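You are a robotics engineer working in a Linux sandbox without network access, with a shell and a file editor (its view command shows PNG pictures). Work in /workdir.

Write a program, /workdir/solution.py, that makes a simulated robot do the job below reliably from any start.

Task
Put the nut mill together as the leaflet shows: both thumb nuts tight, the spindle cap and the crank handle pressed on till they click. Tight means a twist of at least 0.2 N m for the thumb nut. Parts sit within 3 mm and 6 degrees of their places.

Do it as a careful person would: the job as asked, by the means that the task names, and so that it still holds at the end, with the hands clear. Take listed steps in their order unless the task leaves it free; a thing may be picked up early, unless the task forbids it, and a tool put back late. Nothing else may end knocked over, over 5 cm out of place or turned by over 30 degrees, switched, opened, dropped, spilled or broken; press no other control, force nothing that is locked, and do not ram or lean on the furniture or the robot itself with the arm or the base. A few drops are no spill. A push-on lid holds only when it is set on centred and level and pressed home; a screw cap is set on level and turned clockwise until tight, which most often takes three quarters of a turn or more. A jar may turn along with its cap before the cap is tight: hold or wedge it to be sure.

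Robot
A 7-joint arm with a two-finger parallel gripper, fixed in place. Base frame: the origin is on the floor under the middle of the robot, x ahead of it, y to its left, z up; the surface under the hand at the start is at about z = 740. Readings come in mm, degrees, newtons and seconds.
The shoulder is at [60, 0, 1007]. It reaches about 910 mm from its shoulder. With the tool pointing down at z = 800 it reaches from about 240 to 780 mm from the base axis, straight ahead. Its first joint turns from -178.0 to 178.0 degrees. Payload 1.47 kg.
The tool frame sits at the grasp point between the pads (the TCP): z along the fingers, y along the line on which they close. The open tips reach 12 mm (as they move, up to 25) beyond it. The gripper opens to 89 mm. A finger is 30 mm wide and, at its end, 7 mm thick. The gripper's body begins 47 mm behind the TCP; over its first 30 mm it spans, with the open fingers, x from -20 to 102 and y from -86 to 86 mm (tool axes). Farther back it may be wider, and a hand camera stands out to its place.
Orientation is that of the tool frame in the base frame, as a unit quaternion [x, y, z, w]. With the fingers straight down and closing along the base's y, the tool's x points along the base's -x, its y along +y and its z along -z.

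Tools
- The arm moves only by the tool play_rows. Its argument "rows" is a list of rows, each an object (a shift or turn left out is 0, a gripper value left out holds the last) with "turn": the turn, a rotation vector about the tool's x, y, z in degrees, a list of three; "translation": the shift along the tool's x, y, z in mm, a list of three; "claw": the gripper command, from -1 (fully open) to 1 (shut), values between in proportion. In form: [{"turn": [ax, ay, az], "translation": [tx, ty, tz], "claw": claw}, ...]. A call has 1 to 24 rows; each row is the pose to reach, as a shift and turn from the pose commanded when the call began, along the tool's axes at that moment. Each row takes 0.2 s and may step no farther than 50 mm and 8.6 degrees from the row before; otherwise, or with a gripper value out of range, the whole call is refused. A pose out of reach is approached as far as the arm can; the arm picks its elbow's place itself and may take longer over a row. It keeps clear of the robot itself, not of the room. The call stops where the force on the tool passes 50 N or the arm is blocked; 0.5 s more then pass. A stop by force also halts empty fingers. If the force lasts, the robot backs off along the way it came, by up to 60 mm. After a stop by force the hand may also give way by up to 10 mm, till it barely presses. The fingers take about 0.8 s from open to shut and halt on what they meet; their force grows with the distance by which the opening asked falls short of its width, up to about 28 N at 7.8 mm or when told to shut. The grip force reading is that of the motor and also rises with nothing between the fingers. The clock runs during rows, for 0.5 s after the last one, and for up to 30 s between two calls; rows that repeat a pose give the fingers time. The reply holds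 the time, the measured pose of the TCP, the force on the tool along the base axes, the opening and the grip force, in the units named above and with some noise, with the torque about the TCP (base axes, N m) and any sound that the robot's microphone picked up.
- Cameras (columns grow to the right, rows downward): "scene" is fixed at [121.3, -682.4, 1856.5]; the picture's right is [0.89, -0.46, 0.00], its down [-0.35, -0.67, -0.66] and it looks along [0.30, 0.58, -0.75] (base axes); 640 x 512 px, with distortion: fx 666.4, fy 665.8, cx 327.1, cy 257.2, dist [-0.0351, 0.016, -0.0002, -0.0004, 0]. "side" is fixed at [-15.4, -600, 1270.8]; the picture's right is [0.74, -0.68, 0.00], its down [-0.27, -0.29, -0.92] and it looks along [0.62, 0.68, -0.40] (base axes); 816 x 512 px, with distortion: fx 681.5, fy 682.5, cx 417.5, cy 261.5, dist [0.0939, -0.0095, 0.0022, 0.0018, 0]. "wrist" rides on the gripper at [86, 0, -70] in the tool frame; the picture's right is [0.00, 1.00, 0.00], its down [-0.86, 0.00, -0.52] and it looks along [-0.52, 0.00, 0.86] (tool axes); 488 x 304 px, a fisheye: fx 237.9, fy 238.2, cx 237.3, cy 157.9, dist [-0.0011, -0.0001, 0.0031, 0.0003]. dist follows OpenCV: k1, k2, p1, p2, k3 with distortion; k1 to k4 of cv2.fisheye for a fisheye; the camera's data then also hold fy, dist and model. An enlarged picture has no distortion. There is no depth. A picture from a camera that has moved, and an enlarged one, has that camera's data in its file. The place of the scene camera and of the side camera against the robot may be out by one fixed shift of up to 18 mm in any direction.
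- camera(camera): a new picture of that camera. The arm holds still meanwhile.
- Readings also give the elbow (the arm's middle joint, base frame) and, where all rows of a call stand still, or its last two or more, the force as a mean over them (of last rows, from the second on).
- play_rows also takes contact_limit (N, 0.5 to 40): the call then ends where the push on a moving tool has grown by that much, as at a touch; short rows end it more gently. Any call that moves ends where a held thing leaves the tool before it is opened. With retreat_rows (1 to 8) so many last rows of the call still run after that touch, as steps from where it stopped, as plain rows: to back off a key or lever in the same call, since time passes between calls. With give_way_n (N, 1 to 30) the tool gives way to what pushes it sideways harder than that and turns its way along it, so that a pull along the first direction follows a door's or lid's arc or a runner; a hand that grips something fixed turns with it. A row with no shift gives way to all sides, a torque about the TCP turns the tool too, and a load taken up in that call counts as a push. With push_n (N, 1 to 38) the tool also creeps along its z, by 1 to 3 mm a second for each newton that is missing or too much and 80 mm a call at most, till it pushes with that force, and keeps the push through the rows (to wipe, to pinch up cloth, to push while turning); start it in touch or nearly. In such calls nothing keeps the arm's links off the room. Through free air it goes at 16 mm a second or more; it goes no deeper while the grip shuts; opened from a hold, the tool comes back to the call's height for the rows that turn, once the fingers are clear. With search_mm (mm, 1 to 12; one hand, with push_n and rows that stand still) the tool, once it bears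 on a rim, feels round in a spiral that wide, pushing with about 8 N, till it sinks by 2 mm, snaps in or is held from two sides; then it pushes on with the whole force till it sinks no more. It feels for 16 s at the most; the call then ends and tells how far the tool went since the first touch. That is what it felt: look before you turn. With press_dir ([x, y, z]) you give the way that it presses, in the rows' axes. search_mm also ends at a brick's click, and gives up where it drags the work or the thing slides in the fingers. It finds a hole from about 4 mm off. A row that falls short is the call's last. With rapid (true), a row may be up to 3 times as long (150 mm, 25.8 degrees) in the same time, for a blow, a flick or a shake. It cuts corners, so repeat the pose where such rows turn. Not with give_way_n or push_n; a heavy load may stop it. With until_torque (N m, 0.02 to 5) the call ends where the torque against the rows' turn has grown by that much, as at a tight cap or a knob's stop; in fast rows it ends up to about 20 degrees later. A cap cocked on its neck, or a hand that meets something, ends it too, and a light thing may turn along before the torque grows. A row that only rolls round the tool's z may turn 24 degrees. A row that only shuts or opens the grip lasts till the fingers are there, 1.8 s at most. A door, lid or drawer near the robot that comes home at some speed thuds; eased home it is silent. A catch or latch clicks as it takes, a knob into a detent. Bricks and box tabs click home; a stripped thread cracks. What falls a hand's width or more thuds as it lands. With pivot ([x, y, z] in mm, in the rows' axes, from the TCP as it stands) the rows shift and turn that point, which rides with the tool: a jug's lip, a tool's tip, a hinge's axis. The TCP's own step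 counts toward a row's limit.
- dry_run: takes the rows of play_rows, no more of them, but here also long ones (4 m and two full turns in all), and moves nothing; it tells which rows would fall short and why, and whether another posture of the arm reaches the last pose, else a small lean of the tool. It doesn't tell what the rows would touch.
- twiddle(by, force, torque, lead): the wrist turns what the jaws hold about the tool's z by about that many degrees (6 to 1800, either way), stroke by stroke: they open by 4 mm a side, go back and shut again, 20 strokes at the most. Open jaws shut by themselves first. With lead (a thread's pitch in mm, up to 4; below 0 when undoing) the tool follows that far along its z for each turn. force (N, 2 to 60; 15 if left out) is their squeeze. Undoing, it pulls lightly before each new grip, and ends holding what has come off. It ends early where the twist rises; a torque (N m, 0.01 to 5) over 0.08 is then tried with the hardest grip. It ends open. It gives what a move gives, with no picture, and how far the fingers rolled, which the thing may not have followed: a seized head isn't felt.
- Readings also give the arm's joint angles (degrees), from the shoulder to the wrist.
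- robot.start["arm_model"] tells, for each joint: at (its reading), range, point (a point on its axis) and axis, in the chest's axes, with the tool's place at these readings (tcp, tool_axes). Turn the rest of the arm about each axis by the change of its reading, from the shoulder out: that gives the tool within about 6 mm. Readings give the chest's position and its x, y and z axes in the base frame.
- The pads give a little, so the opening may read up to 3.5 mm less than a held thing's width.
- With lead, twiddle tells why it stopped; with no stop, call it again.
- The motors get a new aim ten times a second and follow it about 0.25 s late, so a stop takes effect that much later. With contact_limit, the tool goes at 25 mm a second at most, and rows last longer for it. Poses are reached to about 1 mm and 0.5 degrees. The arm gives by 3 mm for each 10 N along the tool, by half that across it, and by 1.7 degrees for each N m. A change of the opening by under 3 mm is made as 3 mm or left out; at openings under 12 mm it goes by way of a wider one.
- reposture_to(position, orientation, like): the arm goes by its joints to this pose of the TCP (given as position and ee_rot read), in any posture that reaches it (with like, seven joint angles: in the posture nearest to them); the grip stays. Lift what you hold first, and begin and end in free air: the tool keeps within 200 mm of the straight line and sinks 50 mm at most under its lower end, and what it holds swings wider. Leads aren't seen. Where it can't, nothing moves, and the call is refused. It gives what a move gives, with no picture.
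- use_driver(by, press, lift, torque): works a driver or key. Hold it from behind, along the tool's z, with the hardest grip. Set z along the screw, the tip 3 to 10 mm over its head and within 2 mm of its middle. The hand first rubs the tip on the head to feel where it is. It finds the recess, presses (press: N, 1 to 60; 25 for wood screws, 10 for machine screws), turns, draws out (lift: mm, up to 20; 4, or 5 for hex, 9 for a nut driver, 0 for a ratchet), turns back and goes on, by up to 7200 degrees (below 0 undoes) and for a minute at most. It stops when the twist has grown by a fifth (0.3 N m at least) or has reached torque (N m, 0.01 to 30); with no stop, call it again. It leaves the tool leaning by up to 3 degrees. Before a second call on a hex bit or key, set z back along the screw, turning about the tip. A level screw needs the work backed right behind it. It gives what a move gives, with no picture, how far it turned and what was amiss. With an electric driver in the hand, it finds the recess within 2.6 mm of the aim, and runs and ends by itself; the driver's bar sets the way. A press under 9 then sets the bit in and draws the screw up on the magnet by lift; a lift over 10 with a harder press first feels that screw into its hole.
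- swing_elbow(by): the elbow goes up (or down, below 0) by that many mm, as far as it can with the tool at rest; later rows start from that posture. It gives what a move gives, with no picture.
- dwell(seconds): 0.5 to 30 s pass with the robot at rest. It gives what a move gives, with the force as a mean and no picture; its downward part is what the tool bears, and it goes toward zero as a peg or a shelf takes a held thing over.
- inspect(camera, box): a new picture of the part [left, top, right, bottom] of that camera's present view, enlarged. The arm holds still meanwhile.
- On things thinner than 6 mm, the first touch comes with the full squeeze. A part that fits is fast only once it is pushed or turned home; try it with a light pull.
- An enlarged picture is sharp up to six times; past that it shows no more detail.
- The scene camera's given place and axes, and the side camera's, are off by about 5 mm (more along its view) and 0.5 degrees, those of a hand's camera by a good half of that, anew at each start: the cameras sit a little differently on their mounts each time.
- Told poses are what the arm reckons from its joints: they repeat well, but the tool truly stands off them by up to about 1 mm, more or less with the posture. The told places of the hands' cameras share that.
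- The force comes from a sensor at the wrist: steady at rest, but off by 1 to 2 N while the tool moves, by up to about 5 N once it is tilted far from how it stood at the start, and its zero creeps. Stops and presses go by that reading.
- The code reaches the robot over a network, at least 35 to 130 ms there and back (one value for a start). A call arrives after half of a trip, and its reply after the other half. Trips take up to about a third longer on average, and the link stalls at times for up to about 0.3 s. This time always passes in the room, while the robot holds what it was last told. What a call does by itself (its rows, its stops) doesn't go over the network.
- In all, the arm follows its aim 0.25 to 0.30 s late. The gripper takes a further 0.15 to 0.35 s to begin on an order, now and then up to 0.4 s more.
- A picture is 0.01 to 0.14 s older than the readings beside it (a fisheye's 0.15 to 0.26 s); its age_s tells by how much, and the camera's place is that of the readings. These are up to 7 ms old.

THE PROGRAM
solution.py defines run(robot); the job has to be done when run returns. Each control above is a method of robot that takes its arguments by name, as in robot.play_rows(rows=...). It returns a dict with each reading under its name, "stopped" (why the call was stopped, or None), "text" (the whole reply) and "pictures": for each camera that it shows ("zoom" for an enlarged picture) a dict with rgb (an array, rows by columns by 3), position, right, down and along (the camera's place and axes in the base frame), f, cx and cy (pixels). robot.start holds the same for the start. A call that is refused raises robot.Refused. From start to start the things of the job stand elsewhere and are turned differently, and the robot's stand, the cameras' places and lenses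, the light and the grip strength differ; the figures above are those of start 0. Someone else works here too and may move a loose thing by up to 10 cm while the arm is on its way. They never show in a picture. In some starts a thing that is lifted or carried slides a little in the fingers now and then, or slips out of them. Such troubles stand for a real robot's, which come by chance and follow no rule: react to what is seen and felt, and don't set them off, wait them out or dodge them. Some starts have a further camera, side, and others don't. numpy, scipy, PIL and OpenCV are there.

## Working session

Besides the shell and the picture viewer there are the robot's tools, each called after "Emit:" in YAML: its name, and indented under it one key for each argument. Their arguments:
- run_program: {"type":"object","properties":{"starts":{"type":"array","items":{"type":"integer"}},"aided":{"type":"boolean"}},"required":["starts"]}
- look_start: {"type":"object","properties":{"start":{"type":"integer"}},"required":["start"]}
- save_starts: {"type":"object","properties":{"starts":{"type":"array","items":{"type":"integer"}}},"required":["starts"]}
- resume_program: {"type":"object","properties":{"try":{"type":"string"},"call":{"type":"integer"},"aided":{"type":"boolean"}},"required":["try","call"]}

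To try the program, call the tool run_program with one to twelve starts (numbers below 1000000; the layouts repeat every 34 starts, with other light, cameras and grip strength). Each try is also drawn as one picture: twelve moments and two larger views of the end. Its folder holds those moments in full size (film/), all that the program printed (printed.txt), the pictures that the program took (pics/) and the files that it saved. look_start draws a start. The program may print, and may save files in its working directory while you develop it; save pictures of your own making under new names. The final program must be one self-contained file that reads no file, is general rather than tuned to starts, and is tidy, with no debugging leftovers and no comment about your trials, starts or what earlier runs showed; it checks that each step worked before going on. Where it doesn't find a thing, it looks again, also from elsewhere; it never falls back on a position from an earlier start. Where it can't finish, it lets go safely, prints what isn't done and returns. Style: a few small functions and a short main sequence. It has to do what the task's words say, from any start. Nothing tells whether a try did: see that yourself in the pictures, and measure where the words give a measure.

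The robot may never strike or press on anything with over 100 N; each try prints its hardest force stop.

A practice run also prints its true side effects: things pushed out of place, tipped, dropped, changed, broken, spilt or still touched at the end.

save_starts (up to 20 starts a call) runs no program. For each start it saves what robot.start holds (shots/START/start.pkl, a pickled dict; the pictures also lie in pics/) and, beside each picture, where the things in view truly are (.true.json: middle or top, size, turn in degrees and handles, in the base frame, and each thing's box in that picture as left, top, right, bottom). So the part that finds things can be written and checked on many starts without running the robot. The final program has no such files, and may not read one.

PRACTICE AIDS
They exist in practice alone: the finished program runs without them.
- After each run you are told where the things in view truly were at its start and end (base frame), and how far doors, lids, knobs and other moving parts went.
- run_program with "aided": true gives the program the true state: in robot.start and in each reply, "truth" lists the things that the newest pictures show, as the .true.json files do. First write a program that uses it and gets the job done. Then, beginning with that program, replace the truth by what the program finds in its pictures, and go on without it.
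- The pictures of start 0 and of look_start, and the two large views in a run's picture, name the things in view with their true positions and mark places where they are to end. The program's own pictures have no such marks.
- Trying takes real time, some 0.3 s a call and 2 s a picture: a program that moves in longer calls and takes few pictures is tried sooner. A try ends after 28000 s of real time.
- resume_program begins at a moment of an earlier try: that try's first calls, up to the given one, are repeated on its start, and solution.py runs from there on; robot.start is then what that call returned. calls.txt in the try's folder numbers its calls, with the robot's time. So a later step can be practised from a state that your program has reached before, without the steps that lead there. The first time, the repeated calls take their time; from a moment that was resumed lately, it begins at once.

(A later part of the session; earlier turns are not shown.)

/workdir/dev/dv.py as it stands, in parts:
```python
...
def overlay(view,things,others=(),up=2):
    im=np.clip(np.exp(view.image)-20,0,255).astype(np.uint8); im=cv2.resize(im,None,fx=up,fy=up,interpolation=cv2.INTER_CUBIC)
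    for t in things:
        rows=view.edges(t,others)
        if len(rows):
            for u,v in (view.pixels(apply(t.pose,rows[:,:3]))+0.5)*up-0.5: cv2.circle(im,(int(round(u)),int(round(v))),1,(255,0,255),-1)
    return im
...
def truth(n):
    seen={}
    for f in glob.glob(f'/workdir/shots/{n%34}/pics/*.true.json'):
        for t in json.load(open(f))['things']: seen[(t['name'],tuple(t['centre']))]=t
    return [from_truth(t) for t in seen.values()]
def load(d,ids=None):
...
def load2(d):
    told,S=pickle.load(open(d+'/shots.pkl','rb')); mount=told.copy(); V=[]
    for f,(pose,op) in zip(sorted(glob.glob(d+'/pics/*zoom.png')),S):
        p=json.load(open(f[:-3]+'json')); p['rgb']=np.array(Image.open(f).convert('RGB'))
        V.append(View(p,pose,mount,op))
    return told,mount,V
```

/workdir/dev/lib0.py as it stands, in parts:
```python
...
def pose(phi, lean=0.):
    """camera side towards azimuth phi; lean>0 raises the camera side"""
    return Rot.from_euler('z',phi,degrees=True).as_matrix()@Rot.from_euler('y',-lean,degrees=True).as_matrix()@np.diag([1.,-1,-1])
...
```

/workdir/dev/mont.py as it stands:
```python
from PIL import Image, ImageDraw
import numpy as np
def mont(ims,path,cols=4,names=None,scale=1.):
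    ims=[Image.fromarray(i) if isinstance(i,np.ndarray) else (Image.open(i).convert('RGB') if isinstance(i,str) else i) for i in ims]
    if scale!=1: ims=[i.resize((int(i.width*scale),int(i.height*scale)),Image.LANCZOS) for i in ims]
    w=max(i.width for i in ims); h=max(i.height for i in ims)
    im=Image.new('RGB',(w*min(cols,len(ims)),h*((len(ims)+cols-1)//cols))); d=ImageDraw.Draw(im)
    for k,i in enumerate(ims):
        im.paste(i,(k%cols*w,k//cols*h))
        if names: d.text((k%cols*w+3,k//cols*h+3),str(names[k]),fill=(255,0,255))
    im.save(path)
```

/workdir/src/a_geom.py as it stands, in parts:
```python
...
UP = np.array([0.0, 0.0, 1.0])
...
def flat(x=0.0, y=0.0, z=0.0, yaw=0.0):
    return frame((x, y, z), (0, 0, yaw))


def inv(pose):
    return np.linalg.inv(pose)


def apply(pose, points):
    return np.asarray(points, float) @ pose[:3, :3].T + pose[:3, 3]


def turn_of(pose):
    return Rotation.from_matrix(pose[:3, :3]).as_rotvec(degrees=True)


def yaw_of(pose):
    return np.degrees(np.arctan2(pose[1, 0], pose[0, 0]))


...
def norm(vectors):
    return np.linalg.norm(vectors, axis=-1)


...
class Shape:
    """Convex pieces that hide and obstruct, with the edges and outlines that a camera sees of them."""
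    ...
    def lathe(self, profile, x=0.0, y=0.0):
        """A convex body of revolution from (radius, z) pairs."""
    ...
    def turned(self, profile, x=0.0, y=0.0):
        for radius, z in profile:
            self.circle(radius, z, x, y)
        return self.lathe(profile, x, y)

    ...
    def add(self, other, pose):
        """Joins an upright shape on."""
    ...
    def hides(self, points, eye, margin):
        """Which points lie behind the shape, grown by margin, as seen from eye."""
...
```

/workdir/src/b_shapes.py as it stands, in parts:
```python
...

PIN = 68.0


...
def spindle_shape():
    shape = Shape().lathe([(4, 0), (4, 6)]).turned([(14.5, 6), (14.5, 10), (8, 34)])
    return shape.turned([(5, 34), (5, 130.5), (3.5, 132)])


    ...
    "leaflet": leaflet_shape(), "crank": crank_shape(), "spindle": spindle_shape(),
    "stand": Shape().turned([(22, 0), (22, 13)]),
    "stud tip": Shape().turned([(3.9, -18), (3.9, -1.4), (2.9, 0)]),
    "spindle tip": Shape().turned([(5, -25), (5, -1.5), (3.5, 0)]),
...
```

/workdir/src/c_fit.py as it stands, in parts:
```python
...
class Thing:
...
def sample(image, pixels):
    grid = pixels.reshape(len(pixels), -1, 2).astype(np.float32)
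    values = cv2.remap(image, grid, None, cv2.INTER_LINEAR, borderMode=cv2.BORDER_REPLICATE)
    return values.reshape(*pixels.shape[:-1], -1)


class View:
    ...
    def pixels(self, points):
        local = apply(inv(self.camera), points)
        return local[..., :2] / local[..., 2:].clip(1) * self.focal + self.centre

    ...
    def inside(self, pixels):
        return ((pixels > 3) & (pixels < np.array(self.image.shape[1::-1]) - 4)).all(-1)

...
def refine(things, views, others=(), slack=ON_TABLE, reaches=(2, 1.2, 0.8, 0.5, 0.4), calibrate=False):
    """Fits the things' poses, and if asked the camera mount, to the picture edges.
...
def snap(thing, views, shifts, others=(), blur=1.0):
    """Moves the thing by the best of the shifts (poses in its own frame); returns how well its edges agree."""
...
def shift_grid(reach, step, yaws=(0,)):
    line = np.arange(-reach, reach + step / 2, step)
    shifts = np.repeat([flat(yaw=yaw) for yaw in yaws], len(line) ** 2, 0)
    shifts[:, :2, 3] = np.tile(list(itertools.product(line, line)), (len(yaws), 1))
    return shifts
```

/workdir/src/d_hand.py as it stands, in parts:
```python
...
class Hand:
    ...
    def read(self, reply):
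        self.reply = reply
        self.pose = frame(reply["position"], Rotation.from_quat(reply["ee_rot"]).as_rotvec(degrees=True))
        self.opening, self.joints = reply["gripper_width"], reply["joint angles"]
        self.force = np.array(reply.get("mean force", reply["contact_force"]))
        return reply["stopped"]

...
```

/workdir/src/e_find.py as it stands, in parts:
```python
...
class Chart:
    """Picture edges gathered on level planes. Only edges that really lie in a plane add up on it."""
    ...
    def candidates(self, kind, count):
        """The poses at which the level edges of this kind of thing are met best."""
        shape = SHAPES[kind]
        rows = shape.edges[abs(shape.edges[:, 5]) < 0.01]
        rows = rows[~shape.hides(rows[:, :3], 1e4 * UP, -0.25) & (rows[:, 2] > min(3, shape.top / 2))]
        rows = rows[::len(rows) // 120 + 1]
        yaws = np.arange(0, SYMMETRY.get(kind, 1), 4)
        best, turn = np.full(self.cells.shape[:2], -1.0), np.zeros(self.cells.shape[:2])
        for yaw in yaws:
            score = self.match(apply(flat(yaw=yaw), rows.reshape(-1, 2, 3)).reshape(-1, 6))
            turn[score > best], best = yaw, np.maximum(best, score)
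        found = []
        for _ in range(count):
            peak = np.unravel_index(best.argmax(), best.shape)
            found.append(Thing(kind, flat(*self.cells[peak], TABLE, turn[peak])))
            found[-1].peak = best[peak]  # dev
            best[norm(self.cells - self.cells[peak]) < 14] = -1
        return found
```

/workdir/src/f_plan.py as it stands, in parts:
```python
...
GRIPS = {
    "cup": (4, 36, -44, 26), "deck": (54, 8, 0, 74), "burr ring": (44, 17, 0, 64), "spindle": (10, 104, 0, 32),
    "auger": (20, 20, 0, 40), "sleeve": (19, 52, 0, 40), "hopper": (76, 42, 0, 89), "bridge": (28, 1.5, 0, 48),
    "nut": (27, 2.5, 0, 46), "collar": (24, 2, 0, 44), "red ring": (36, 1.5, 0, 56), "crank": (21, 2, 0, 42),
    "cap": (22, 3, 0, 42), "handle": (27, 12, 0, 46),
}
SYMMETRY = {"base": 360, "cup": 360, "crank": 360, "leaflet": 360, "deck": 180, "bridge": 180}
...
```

View /workdir/pics/m1.png

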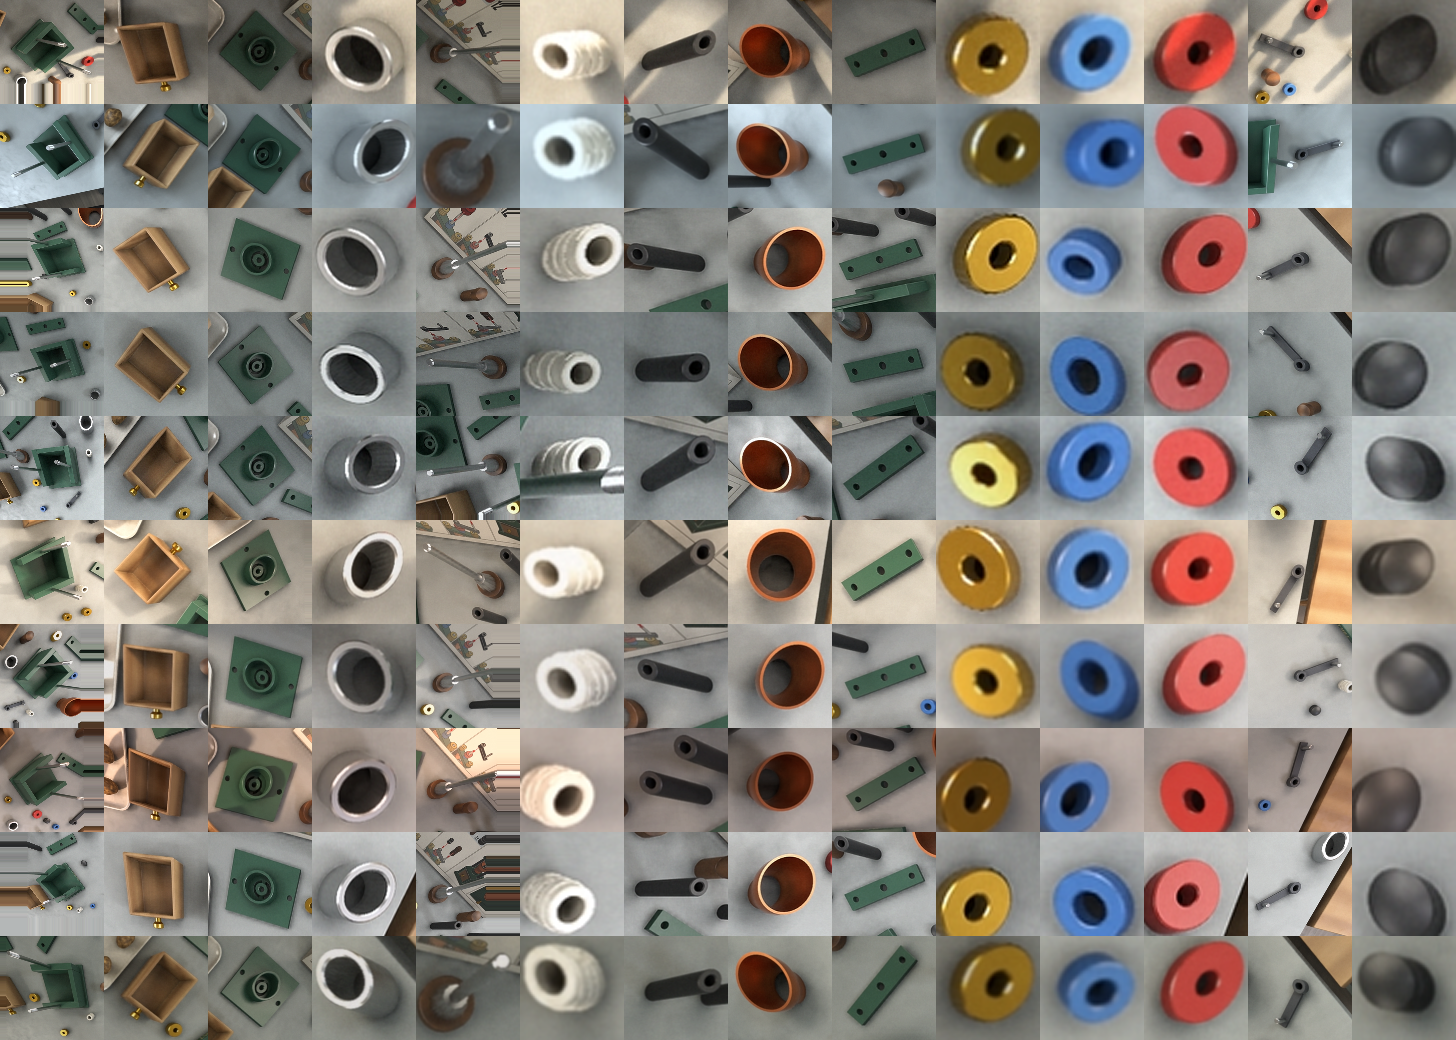

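```bash
cd /workdir; python3 - <<'E'
p='src/b_shapes.py'; s=open(p).read()
s=s.replace('''    "stand": Shape().turned([(22, 0), (22, 13)]),
''','''    "stand": Shape().turned([(22, 0), (22, 13)]).add(spindle_shape(), flat(z=IN_STAND)),
    "empty stand": Shape().turned([(22, 0), (22, 13)]),
    "knob": Shape().lathe([(3.5, 0), (3.5, 11)]).turned([(3.5, 11), (8, 15), (8, 21.5)]),
''').replace("PIN = 68.0\n","PIN, IN_STAND = 68.0, 7.0\n")
open(p,'w').write(s)
p='src/e_find.py'; s=open(p).read()
s=s.replace('''        rows = rows[~shape.hides(rows[:, :3], 1e4 * UP, -0.25) & (rows[:, 2] > min(3, shape.top / 2))]
''','''        rows = rows[~shape.hides(rows[:, :3], 1e4 * UP, -0.25) & ((rows[:, 2] > 3) | (kind == "cap"))]
''')
s=s.replace("yaws = np.arange(0, SYMMETRY.get(kind, 1), 4)","yaws = np.arange(-160, -40, 1.5) if kind == \"leaflet\" else np.arange(0, SYMMETRY.get(kind, 1), 4)")
s+='''def colour_of(thing, views):
    """Brightness, redness and blueness of the thing's lower part against the table around it."""
    skin = thing.shape.skin[thing.shape.skin[:, 2] < 65]
    middle, tints = (skin.min(0) + skin.max(0)) / 2, []
    around = middle * (1, 1, 0) + (skin - middle) * (1 + 12 / norm(skin - middle)[:, None] * 2) * (1, 1, 0)
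    for view in views:
        own, table = (np.median(sample(view.smooth, view.pixels(apply(thing.pose, points))), 0)
                      for points in (middle + 0.8 * (skin - middle), around))
        red, green, blue = own - table
        tints.append((green, red - green, blue - green))
    return np.median(tints, 0)


'''
open(p,'w').write(s)
E
cat > dev/t_find.py <<'E'
exec(open('dev/dv.py').read())
import time
out={}
for n in map(int,sys.argv[2:]):
    told,mount,V=load2(f'runs/009_start{n}'); T=truth(n); t0=time.time()
    for t in T:
        if t.kind=='spindle': t.kind='stand'
    C=Chart(V[:32],(200,-700),(1000,700))
    c=C.candidates('base',4); tb=[t for t in T if t.kind=='base'][0]
    b=c[0]; W=[v for v in V if v.inside(v.pixels(b.place))]
    snap(b,W,shift_grid(8,1,(-3,-1.5,0,1.5,3)),(),2)
    q=refine([b],W,calibrate=True,reaches=(6,5,4,3,2,2,1.2,1.2,.8,.5,.5))
    print(n,'base',[round(float(x.peak),2) for x in c],'calib q %.2f'%q,len(W),mount[:3,3],turn_of(inv(told)@mount),'base-truth',(b.pose-tb.pose)[:2,3],'%.1fs'%(time.time()-t0))
    C=Chart(V[:32],(200,-700),(1000,700)); R=[]
    for kind in [k for k in GRIPS if k!='spindle']+['stand','leaflet']:
        c=C.candidates(kind,12 if kind in('cap','handle','stand') else 4); tt=[t for t in T if t.kind==kind]
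        for k,x in enumerate(c):
            W=[v for v in V[:32] if v.inside(v.pixels(x.place+(0,0,min(x.shape.top,40)/2)))]
            if not W: continue
            sc=snap(x,W,shift_grid(4,1,(-2,-1,0,1,2) if kind in SYMMETRY else (0,)),[b])
            R.append((kind,k,float(x.peak),float(sc),colour_of(x,W),bool(tt and min(norm((x.place-t.place)[:2]) for t in tt)<5),x.pose,len(W)))
    out[n]=(R,mount.copy(),b.pose)
pickle.dump(out,open(sys.argv[1],'wb'))
E
(OMP_NUM_THREADS=1 python3 dev/t_find.py /tmp/f1.pkl 0 1 2 4 6 & OMP_NUM_THREADS=1 python3 dev/t_find.py /tmp/f2.pkl 8 9 11 12 14; wait)
cat > dev/t_stat.py <<'E'
exec(open('dev/dv.py').read())
D={**pickle.load(open('/tmp/f1.pkl','rb')),**pickle.load(open('/tmp/f2.pkl','rb'))}
for kind in [k for k in GRIPS if k not in('spindle','handle')]+['stand']:
    tr=[r for n in D for r in D[n][0] if r[0]==kind and r[5]]; fa=[r for n in D for r in D[n][0] if r[0]==kind and not r[5]]
    c=np.array([r[4] for r in tr])
    print(kind,len(tr),'rank',max(r[1] for r in tr),'sc %.2f..%.2f'%(min(r[3] for r in tr),max(r[3] for r in tr)),'false %.2f'%max(r[3] for r in fa),'col',np.median(c,0),c.min(0),c.max(0))
for kind in('handle','leaflet'):
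  for n in D:
    rs=sorted([r for r in D[n][0] if r[0]==kind],key=lambda r:-r[3])[:2]
    print(kind,n,*['| %d %.2f %.2f %s %s %.0f'%(r[1],r[2],r[3],r[4],r[6][:2,3].round(),yaw_of(r[6])) for r in rs])
E
python3 dev/t_stat.py
```

```text
0 base [0.44, 0.29, 0.27, 0.25] calib q 0.85 15 [ 85.61  -1.89 -70.61] [ 0.21 -0.08  0.2 ] base-truth [0.99 0.56] 7.1s
1 base [0.39, 0.29, 0.26, 0.25] calib q 0.70 11 [ 82.84  -0.07 -65.81] [ 0.27 -0.02 -0.03] base-truth [ 0.92 -1.17] 7.0s
2 base [0.35, 0.25, 0.23, 0.23] calib q 0.87 13 [ 83.54   0.65 -63.42] [0.02 0.14 0.07] base-truth [0.18 0.55] 6.8s
4 base [0.38, 0.26, 0.25, 0.23] calib q 0.74 13 [ 86.63   1.24 -70.32] [ 0.09  0.12 -0.19] base-truth [-1.12  1.07] 6.7s
6 base [0.43, 0.27, 0.27, 0.24] calib q 0.84 11 [ 84.07  -1.29 -70.84] [ 0.19 -0.06  0.37] base-truth [0.66 0.94] 7.1s
8 base [0.43, 0.28, 0.28, 0.26] calib q 0.84 14 [ 85.07   0.56 -67.79] [-0.17  0.27  0.04] base-truth [0.36 0.1 ] 7.2s
9 base [0.38, 0.28, 0.23, 0.22] calib q 0.82 13 [ 85.73  -1.65 -66.85] [ 0.09 -0.2  -0.  ] base-truth [-0.25  0.27] 7.3s
11 base [0.4, 0.26, 0.26, 0.24] calib q 0.57 13 [ 89.77  -2.36 -72.01] [-0.19  0.11  0.32] base-truth [-5.13  0.7 ] 6.8s
12 base [0.39, 0.27, 0.26, 0.25] calib q 0.67 14 [ 85.14  -0.63 -72.26] [ 0.32  0.25 -0.1 ] base-truth [-4.34  0.41] 6.8s
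14 base [0.37, 0.27, 0.25, 0.25] calib q 0.80 11 [ 85.14   4.22 -65.52] [ 0.07 -0.22 -0.25] base-truth [ 0.23 -0.71] 7.4s
cup 8 rank 0 sc 0.68..0.73 false 0.67 col [-0.41  0.19 -0.24] [-0.6   0.15 -0.28] [-0.28  0.23 -0.19]
deck 9 rank 0 sc 0.67..0.76 false 0.69 col [-0.32 -0.22 -0.1 ] [-0.38 -0.3  -0.13] [-0.25 -0.16 -0.09]
burr ring 10 rank 0 sc 0.54..0.66 false 0.55 col [-0.27  0.01  0.  ] [-0.31 -0.01 -0.01] [-0.04  0.02  0.01]
auger 8 rank 0 sc 0.56..0.66 false 0.66 col [ 0.16  0.03 -0.04] [ 0.03 -0.03 -0.05] [0.19 0.04 0.04]
sleeve 19 rank 3 sc 0.60..0.85 false 0.61 col [-0.83  0.    0.01] [-0.95 -0.01 -0.01] [-0.68  0.02  0.02]
hopper 8 rank 0 sc 0.69..0.82 false 0.77 col [-0.98  0.44 -0.28] [-1.18  0.35 -0.34] [-0.94  0.59 -0.21]
bridge 9 rank 0 sc 0.66..0.78 false 0.66 col [-0.41 -0.24 -0.12] [-0.44 -0.29 -0.14] [-0.29 -0.13 -0.09]
nut 16 rank 1 sc 0.74..0.83 false 0.83 col [-0.24  0.23 -0.8 ] [-0.49  0.21 -0.84] [-0.09  0.25 -0.76]
collar 10 rank 2 sc 0.72..0.81 false 0.73 col [-0.3  -0.35  0.37] [-0.32 -0.4   0.33] [-0.28 -0.29  0.4 ]
red ring 9 rank 0 sc 0.75..0.86 false 0.84 col [-0.71  0.85 -0.04] [-0.91  0.61 -0.06] [-0.45  0.88 -0.02]
crank 9 rank 0 sc 0.43..0.56 false 0.54 col [-0.57 -0.    0.04] [-0.67 -0.01  0.04] [-0.41  0.01  0.05]
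cap 9 rank 5 sc 0.63..0.80 false 0.75 col [-0.72  0.01  0.01] [-0.76  0.   -0.01] [-0.68  0.02  0.02]
stand 9 rank 3 sc 0.52..0.63 false 0.56 col [-0.24  0.02 -0.01] [-0.29  0.01 -0.02] [-0.15  0.04  0.  ]
handle 0 | 1 0.45 0.58 [-0.41  0.24 -0.22] [471. -20.] 0 | 2 0.44 0.46 [-0.1   0.04  0.06] [648. 690.] 0
handle 1 | 2 0.45 0.62 [-0.52  0.24 -0.16] [683.  16.] 0 | 1 0.54 0.44 [-0.37 -0.07  0.07] [577. 643.] 0
handle 2 | 1 0.53 0.56 [-0.49  0.22 -0.12] [763. 177.] 0 | 2 0.45 0.46 [-0.57  0.19 -0.26] [544. 583.] 0
handle 4 | 1 0.54 0.63 [-0.53  0.24 -0.16] [ 517. -130.] 0 | 2 0.47 0.43 [ 0.05  0.01 -0.02] [645. 645.] 0
handle 6 | 1 0.52 0.66 [-0.61  0.22 -0.14] [ 698. -188.] 0 | 0 0.64 0.50 [ 0.16  0.   -0.05] [694. 646.] 0
handle 8 | 0 0.45 0.60 [-0.35  0.25 -0.18] [ 685. -166.] 0 | 7 0.27 0.31 [-0.31 -0.02 -0.04] [ 719. -480.] 0
handle 9 | 0 0.52 0.60 [-0.4   0.21 -0.11] [622. 284.] 0 | 1 0.48 0.45 [-0.52  0.2  -0.3 ] [545. 583.] 0
handle 11 | 1 0.44 0.52 [-0.46  0.2  -0.14] [759. 161.] 0 | 3 0.35 0.39 [-0.61  0.15 -0.25] [540. 580.] 0
handle 12 | 0 0.46 0.52 [-0.45  0.21 -0.14] [779. 131.] 0 | 1 0.45 0.45 [-0.58  0.18 -0.26] [541. 579.] 0
handle 14 | 2 0.47 0.64 [-0.47  0.22 -0.15] [570. -63.] 0 | 1 0.55 0.44 [-0.25 -0.02  0.04] [576. 646.] 0
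leaflet 0 | 0 0.72 0.69 [-0.32  0.06  0.  ] [762. 104.] -88 | 1 0.68 0.50 [-0.34  0.03 -0.  ] [761. 114.] -88
leaflet 1 | 0 0.70 0.71 [-0.29  0.05 -0.1 ] [866.  80.] -91 | 2 0.67 0.50 [-0.31  0.07 -0.11] [866.  89.] -91
leaflet 2 | 0 0.68 0.66 [-0.27  0.03 -0.04] [807. 162.] -90 | 2 0.66 0.45 [-0.12  0.01 -0.01] [807. 172.] -90
leaflet 4 | 0 0.68 0.66 [-0.27  0.03 -0.04] [764.  62.] -90 | 1 0.66 0.43 [-0.27  0.03 -0.04] [764.  52.] -90
leaflet 6 | 3 0.67 0.65 [ 0.01  0.   -0.  ] [232.  54.] -90 | 0 0.69 0.65 [-0.39 -0.   -0.02] [815.  62.] -90
leaflet 8 | 0 0.66 0.70 [-0.53  0.08 -0.04] [ 814. -349.] -136 | 1 0.63 0.46 [-0.26  0.05 -0.04] [ 828. -336.] -136
leaflet 9 | 0 0.71 0.64 [-0.12  0.01 -0.02] [820. 156.] -92 | 3 0.65 0.50 [-0.17  0.02 -0.02] [820. 167.] -92
leaflet 11 | 0 0.68 0.60 [-0.08  0.02 -0.  ] [816. 155.] -92 | 1 0.65 0.43 [-0.09  0.02 -0.03] [816. 166.] -92
leaflet 12 | 0 0.64 0.65 [-0.23  0.07 -0.01] [812. 292.] -90 | 2 0.62 0.49 [-0.19 -0.   -0.03] [812. 273.] -90
leaflet 14 | 0 0.69 0.69 [-0.52  0.09  0.  ] [872.   6.] -90 | 2 0.66 0.50 [-0.36  0.09 -0.11] [872.  26.] -90
```

```bash
cd /workdir; cat > dev/t_x.py <<'E'
exec(open('dev/dv.py').read())
D={**pickle.load(open('/tmp/f1.pkl','rb')),**pickle.load(open('/tmp/f2.pkl','rb'))}
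ims=[]
for n in (11,12):
    told,mount,V=load2(f'runs/009_start{n}'); T=truth(n); b=[t for t in T if t.kind=='base'][0]
    print(told[:3,3],turn_of(told))
    ims+=[overlay(V[k],[b],(),1) for k in (32,33,34,35)]
mont(ims,'pics/m1.png',4,scale=.8)
E
python3 dev/t_x.py
```

```text
[ 85.77  -1.98 -69.57] [-24.42 -24.42  87.64]
[ 84.6   -0.43 -69.8 ] [-24.44 -24.47  87.53]
```

View /workdir/pics/m1.png

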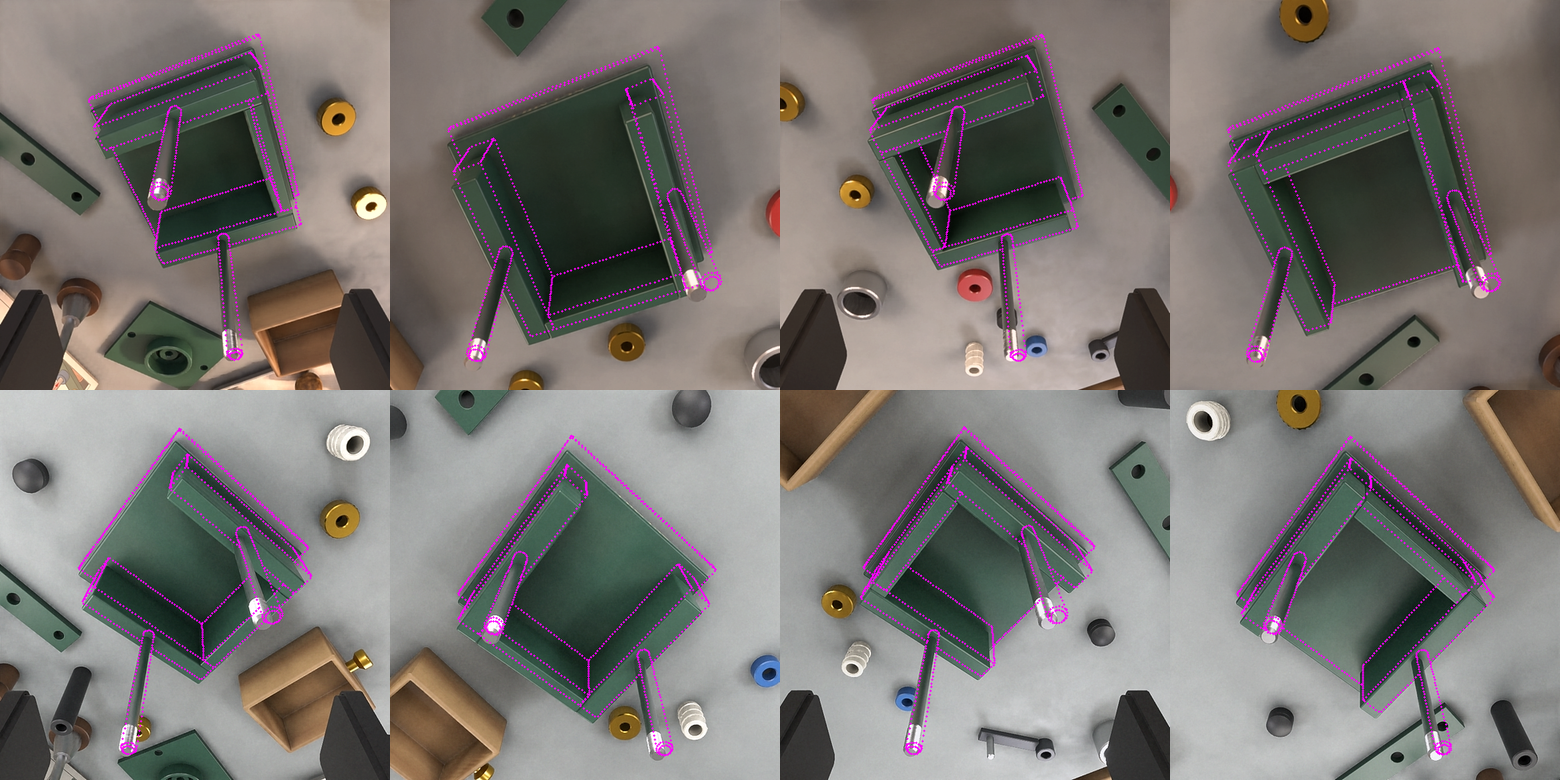

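```bash
cd /workdir; cat >> src/e_find.py <<'E'
def showing(thing, views):
    return [view for view in views if view.inside(view.pixels(thing.place + min(thing.shape.top, 40) / 2 * UP))]


def calibrate(base, around, views):
    """Fits the camera mount and the base. In views from all around, the mount's error averages out."""
    sightings = [Thing("base", base.pose) for _ in around]
    for sighting, view in zip(sightings, around):
        snap(sighting, [view], shift_grid(24, 1.5, (-3, 0, 3)), blur=2)
    base.pose = flat(*np.mean([s.place for s in sightings], 0), yaw_of(base.pose))
    around[0].mount[:3, 3] += np.mean([(base.place - s.place) @ v.tool[:3, :3] for s, v in zip(sightings, around)], 0)
    snap(base, around, shift_grid(2, 1, np.arange(-4, 4.1)))
    return refine([base], around + showing(base, views), reaches=(3, 3, 2, 2, 1.2, 1.2, 0.8, 0.5, 0.5), calibrate=True)


E
cat > dev/t_cal.py <<'E'
exec(open('dev/dv.py').read())
import time
for n in map(int,sys.argv[1:]):
    told,mount,V=load2(f'runs/009_start{n}'); T=truth(n); t0=time.time()
    tb=[t for t in T if t.kind=='base'][0]; b=Thing('base',tb.pose@flat(7,-6,0,2))
    q=calibrate(b,V[32:],V[:32]); m1=mount.copy()
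    print(n,'q %.2f'%q,mount[:3,3],turn_of(inv(told)@mount),'base-truth',(b.pose-tb.pose)[:2,3],'%.1fs'%(time.time()-t0))
    P=[t for t in T if t.kind!='base']; p0=np.array([t.place for t in P])
    for t in P: snap(t,showing(t,V[:32]),shift_grid(4,1,(-1,0,1) if t.kind in SYMMETRY else (0,)),P+[b])
    q=refine([b]+P,V,[b]+P,calibrate=True,reaches=(1.5,1,.7,.5)); e=np.array([t.place for t in P])-p0
    print('    q %.2f'%q,mount[:3,3],turn_of(inv(told)@mount),'err',e.mean(0)[:2],e.std(0)[:2],'shift at TCP+25',apply(mount@inv(m1),(0,0,25))-(0,0,25),'%.1fs'%(time.time()-t0))
E
(OMP_NUM_THREADS=1 python3 dev/t_cal.py 0 1 2 4 6 & OMP_NUM_THREADS=1 python3 dev/t_cal.py 8 9 11 12 14; wait)
```

```text
8 q 0.84 [ 85.1    0.64 -67.88] [-0.17  0.25  0.04] base-truth [0.36 0.11] 1.1s
    q 0.83 [ 85.14   0.43 -68.34] [-0.17  0.29  0.04] err [0.68 0.28] [0.36 0.3 ] shift at TCP+25 [ 0.04 -0.13 -0.47] 7.4s
9 q 0.85 [ 85.74  -1.76 -66.77] [ 0.1  -0.22 -0.01] base-truth [-0.13  0.43] 0.9s
    q 0.83 [ 85.85  -1.89 -67.47] [ 0.09 -0.19 -0.01] err [-0.23  0.83] [0.59 0.26] shift at TCP+25 [ 0.1  -0.07 -0.72] 7.7s
11 q 0.78 [ 92.59   1.38 -74.21] [ 0.15 -0.17  0.2 ] base-truth [-0.23  1.02] 0.9s
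    q 0.84 [ 92.8    1.68 -75.12] [ 0.15 -0.24  0.25] err [-0.13  0.95] [0.67 0.5 ] shift at TCP+25 [ 0.21  0.11 -0.91] 7.9s
12 q 0.89 [ 89.08   1.99 -73.92] [0.43 0.04 0.06] base-truth [-0.01 -0.05] 0.9s
    q 0.87 [ 89.15   2.11 -74.47] [0.42 0.02 0.06] err [ 0.  -0.4] [0.35 0.31] shift at TCP+25 [ 0.06  0.06 -0.56] 8.1s
14 q 0.76 [ 85.28   3.72 -66.14] [ 0.09 -0.11 -0.25] base-truth [ 0.18 -0.65] 0.9s
    q 0.81 [ 85.6    3.92 -66.2 ] [ 0.   -0.15 -0.23] err [ 0.34 -0.87] [0.47 0.28] shift at TCP+25 [ 0.18  0.09 -0.19] 7.9s
0 q 0.85 [ 85.62  -1.91 -70.6 ] [ 0.21 -0.08  0.2 ] base-truth [0.99 0.56] 1.1s
    q 0.84 [ 85.9   -1.96 -70.97] [ 0.15 -0.06  0.19] err [ 0.54 -0.05] [0.54 0.35] shift at TCP+25 [ 0.19  0.01 -0.45] 8.1s
1 q 0.85 [ 82.27  -2.07 -65.37] [ 0.21  0.09 -0.22] base-truth [-0.22  0.31] 0.9s
    q 0.81 [ 82.83  -1.93 -65.87] [ 0.12  0.07 -0.24] err [-0.34  0.78] [0.57 0.52] shift at TCP+25 [ 0.42  0.11 -0.63] 7.5s
2 q 0.73 [ 83.29   1.86 -66.59] [ 0.19 -0.11 -0.03] base-truth [0.04 0.4 ] 0.9s
    q 0.81 [ 83.56   1.16 -65.39] [0.09 0.04 0.02] err [0.04 0.66] [0.44 0.43] shift at TCP+25 [ 0.11 -0.42  1.07] 7.6s
4 q 0.89 [ 87.64   2.72 -71.32] [ 0.2   0.01 -0.13] base-truth [0.32 0.37] 1.0s
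    q 0.89 [ 88.36   2.76 -71.68] [ 0.07  0.01 -0.17] err [0.33 0.19] [0.34 0.21] shift at TCP+25 [ 0.51  0.07 -0.55] 8.2s
6 q 0.85 [ 84.02  -1.41 -70.97] [ 0.21 -0.04  0.37] base-truth [0.65 0.91] 0.9s
    q 0.84 [ 84.89  -1.02 -71.34] [ 0.05 -0.11  0.33] err [0.16 0.62] [0.4  0.41] shift at TCP+25 [ 0.63  0.26 -0.59] 7.8s
```

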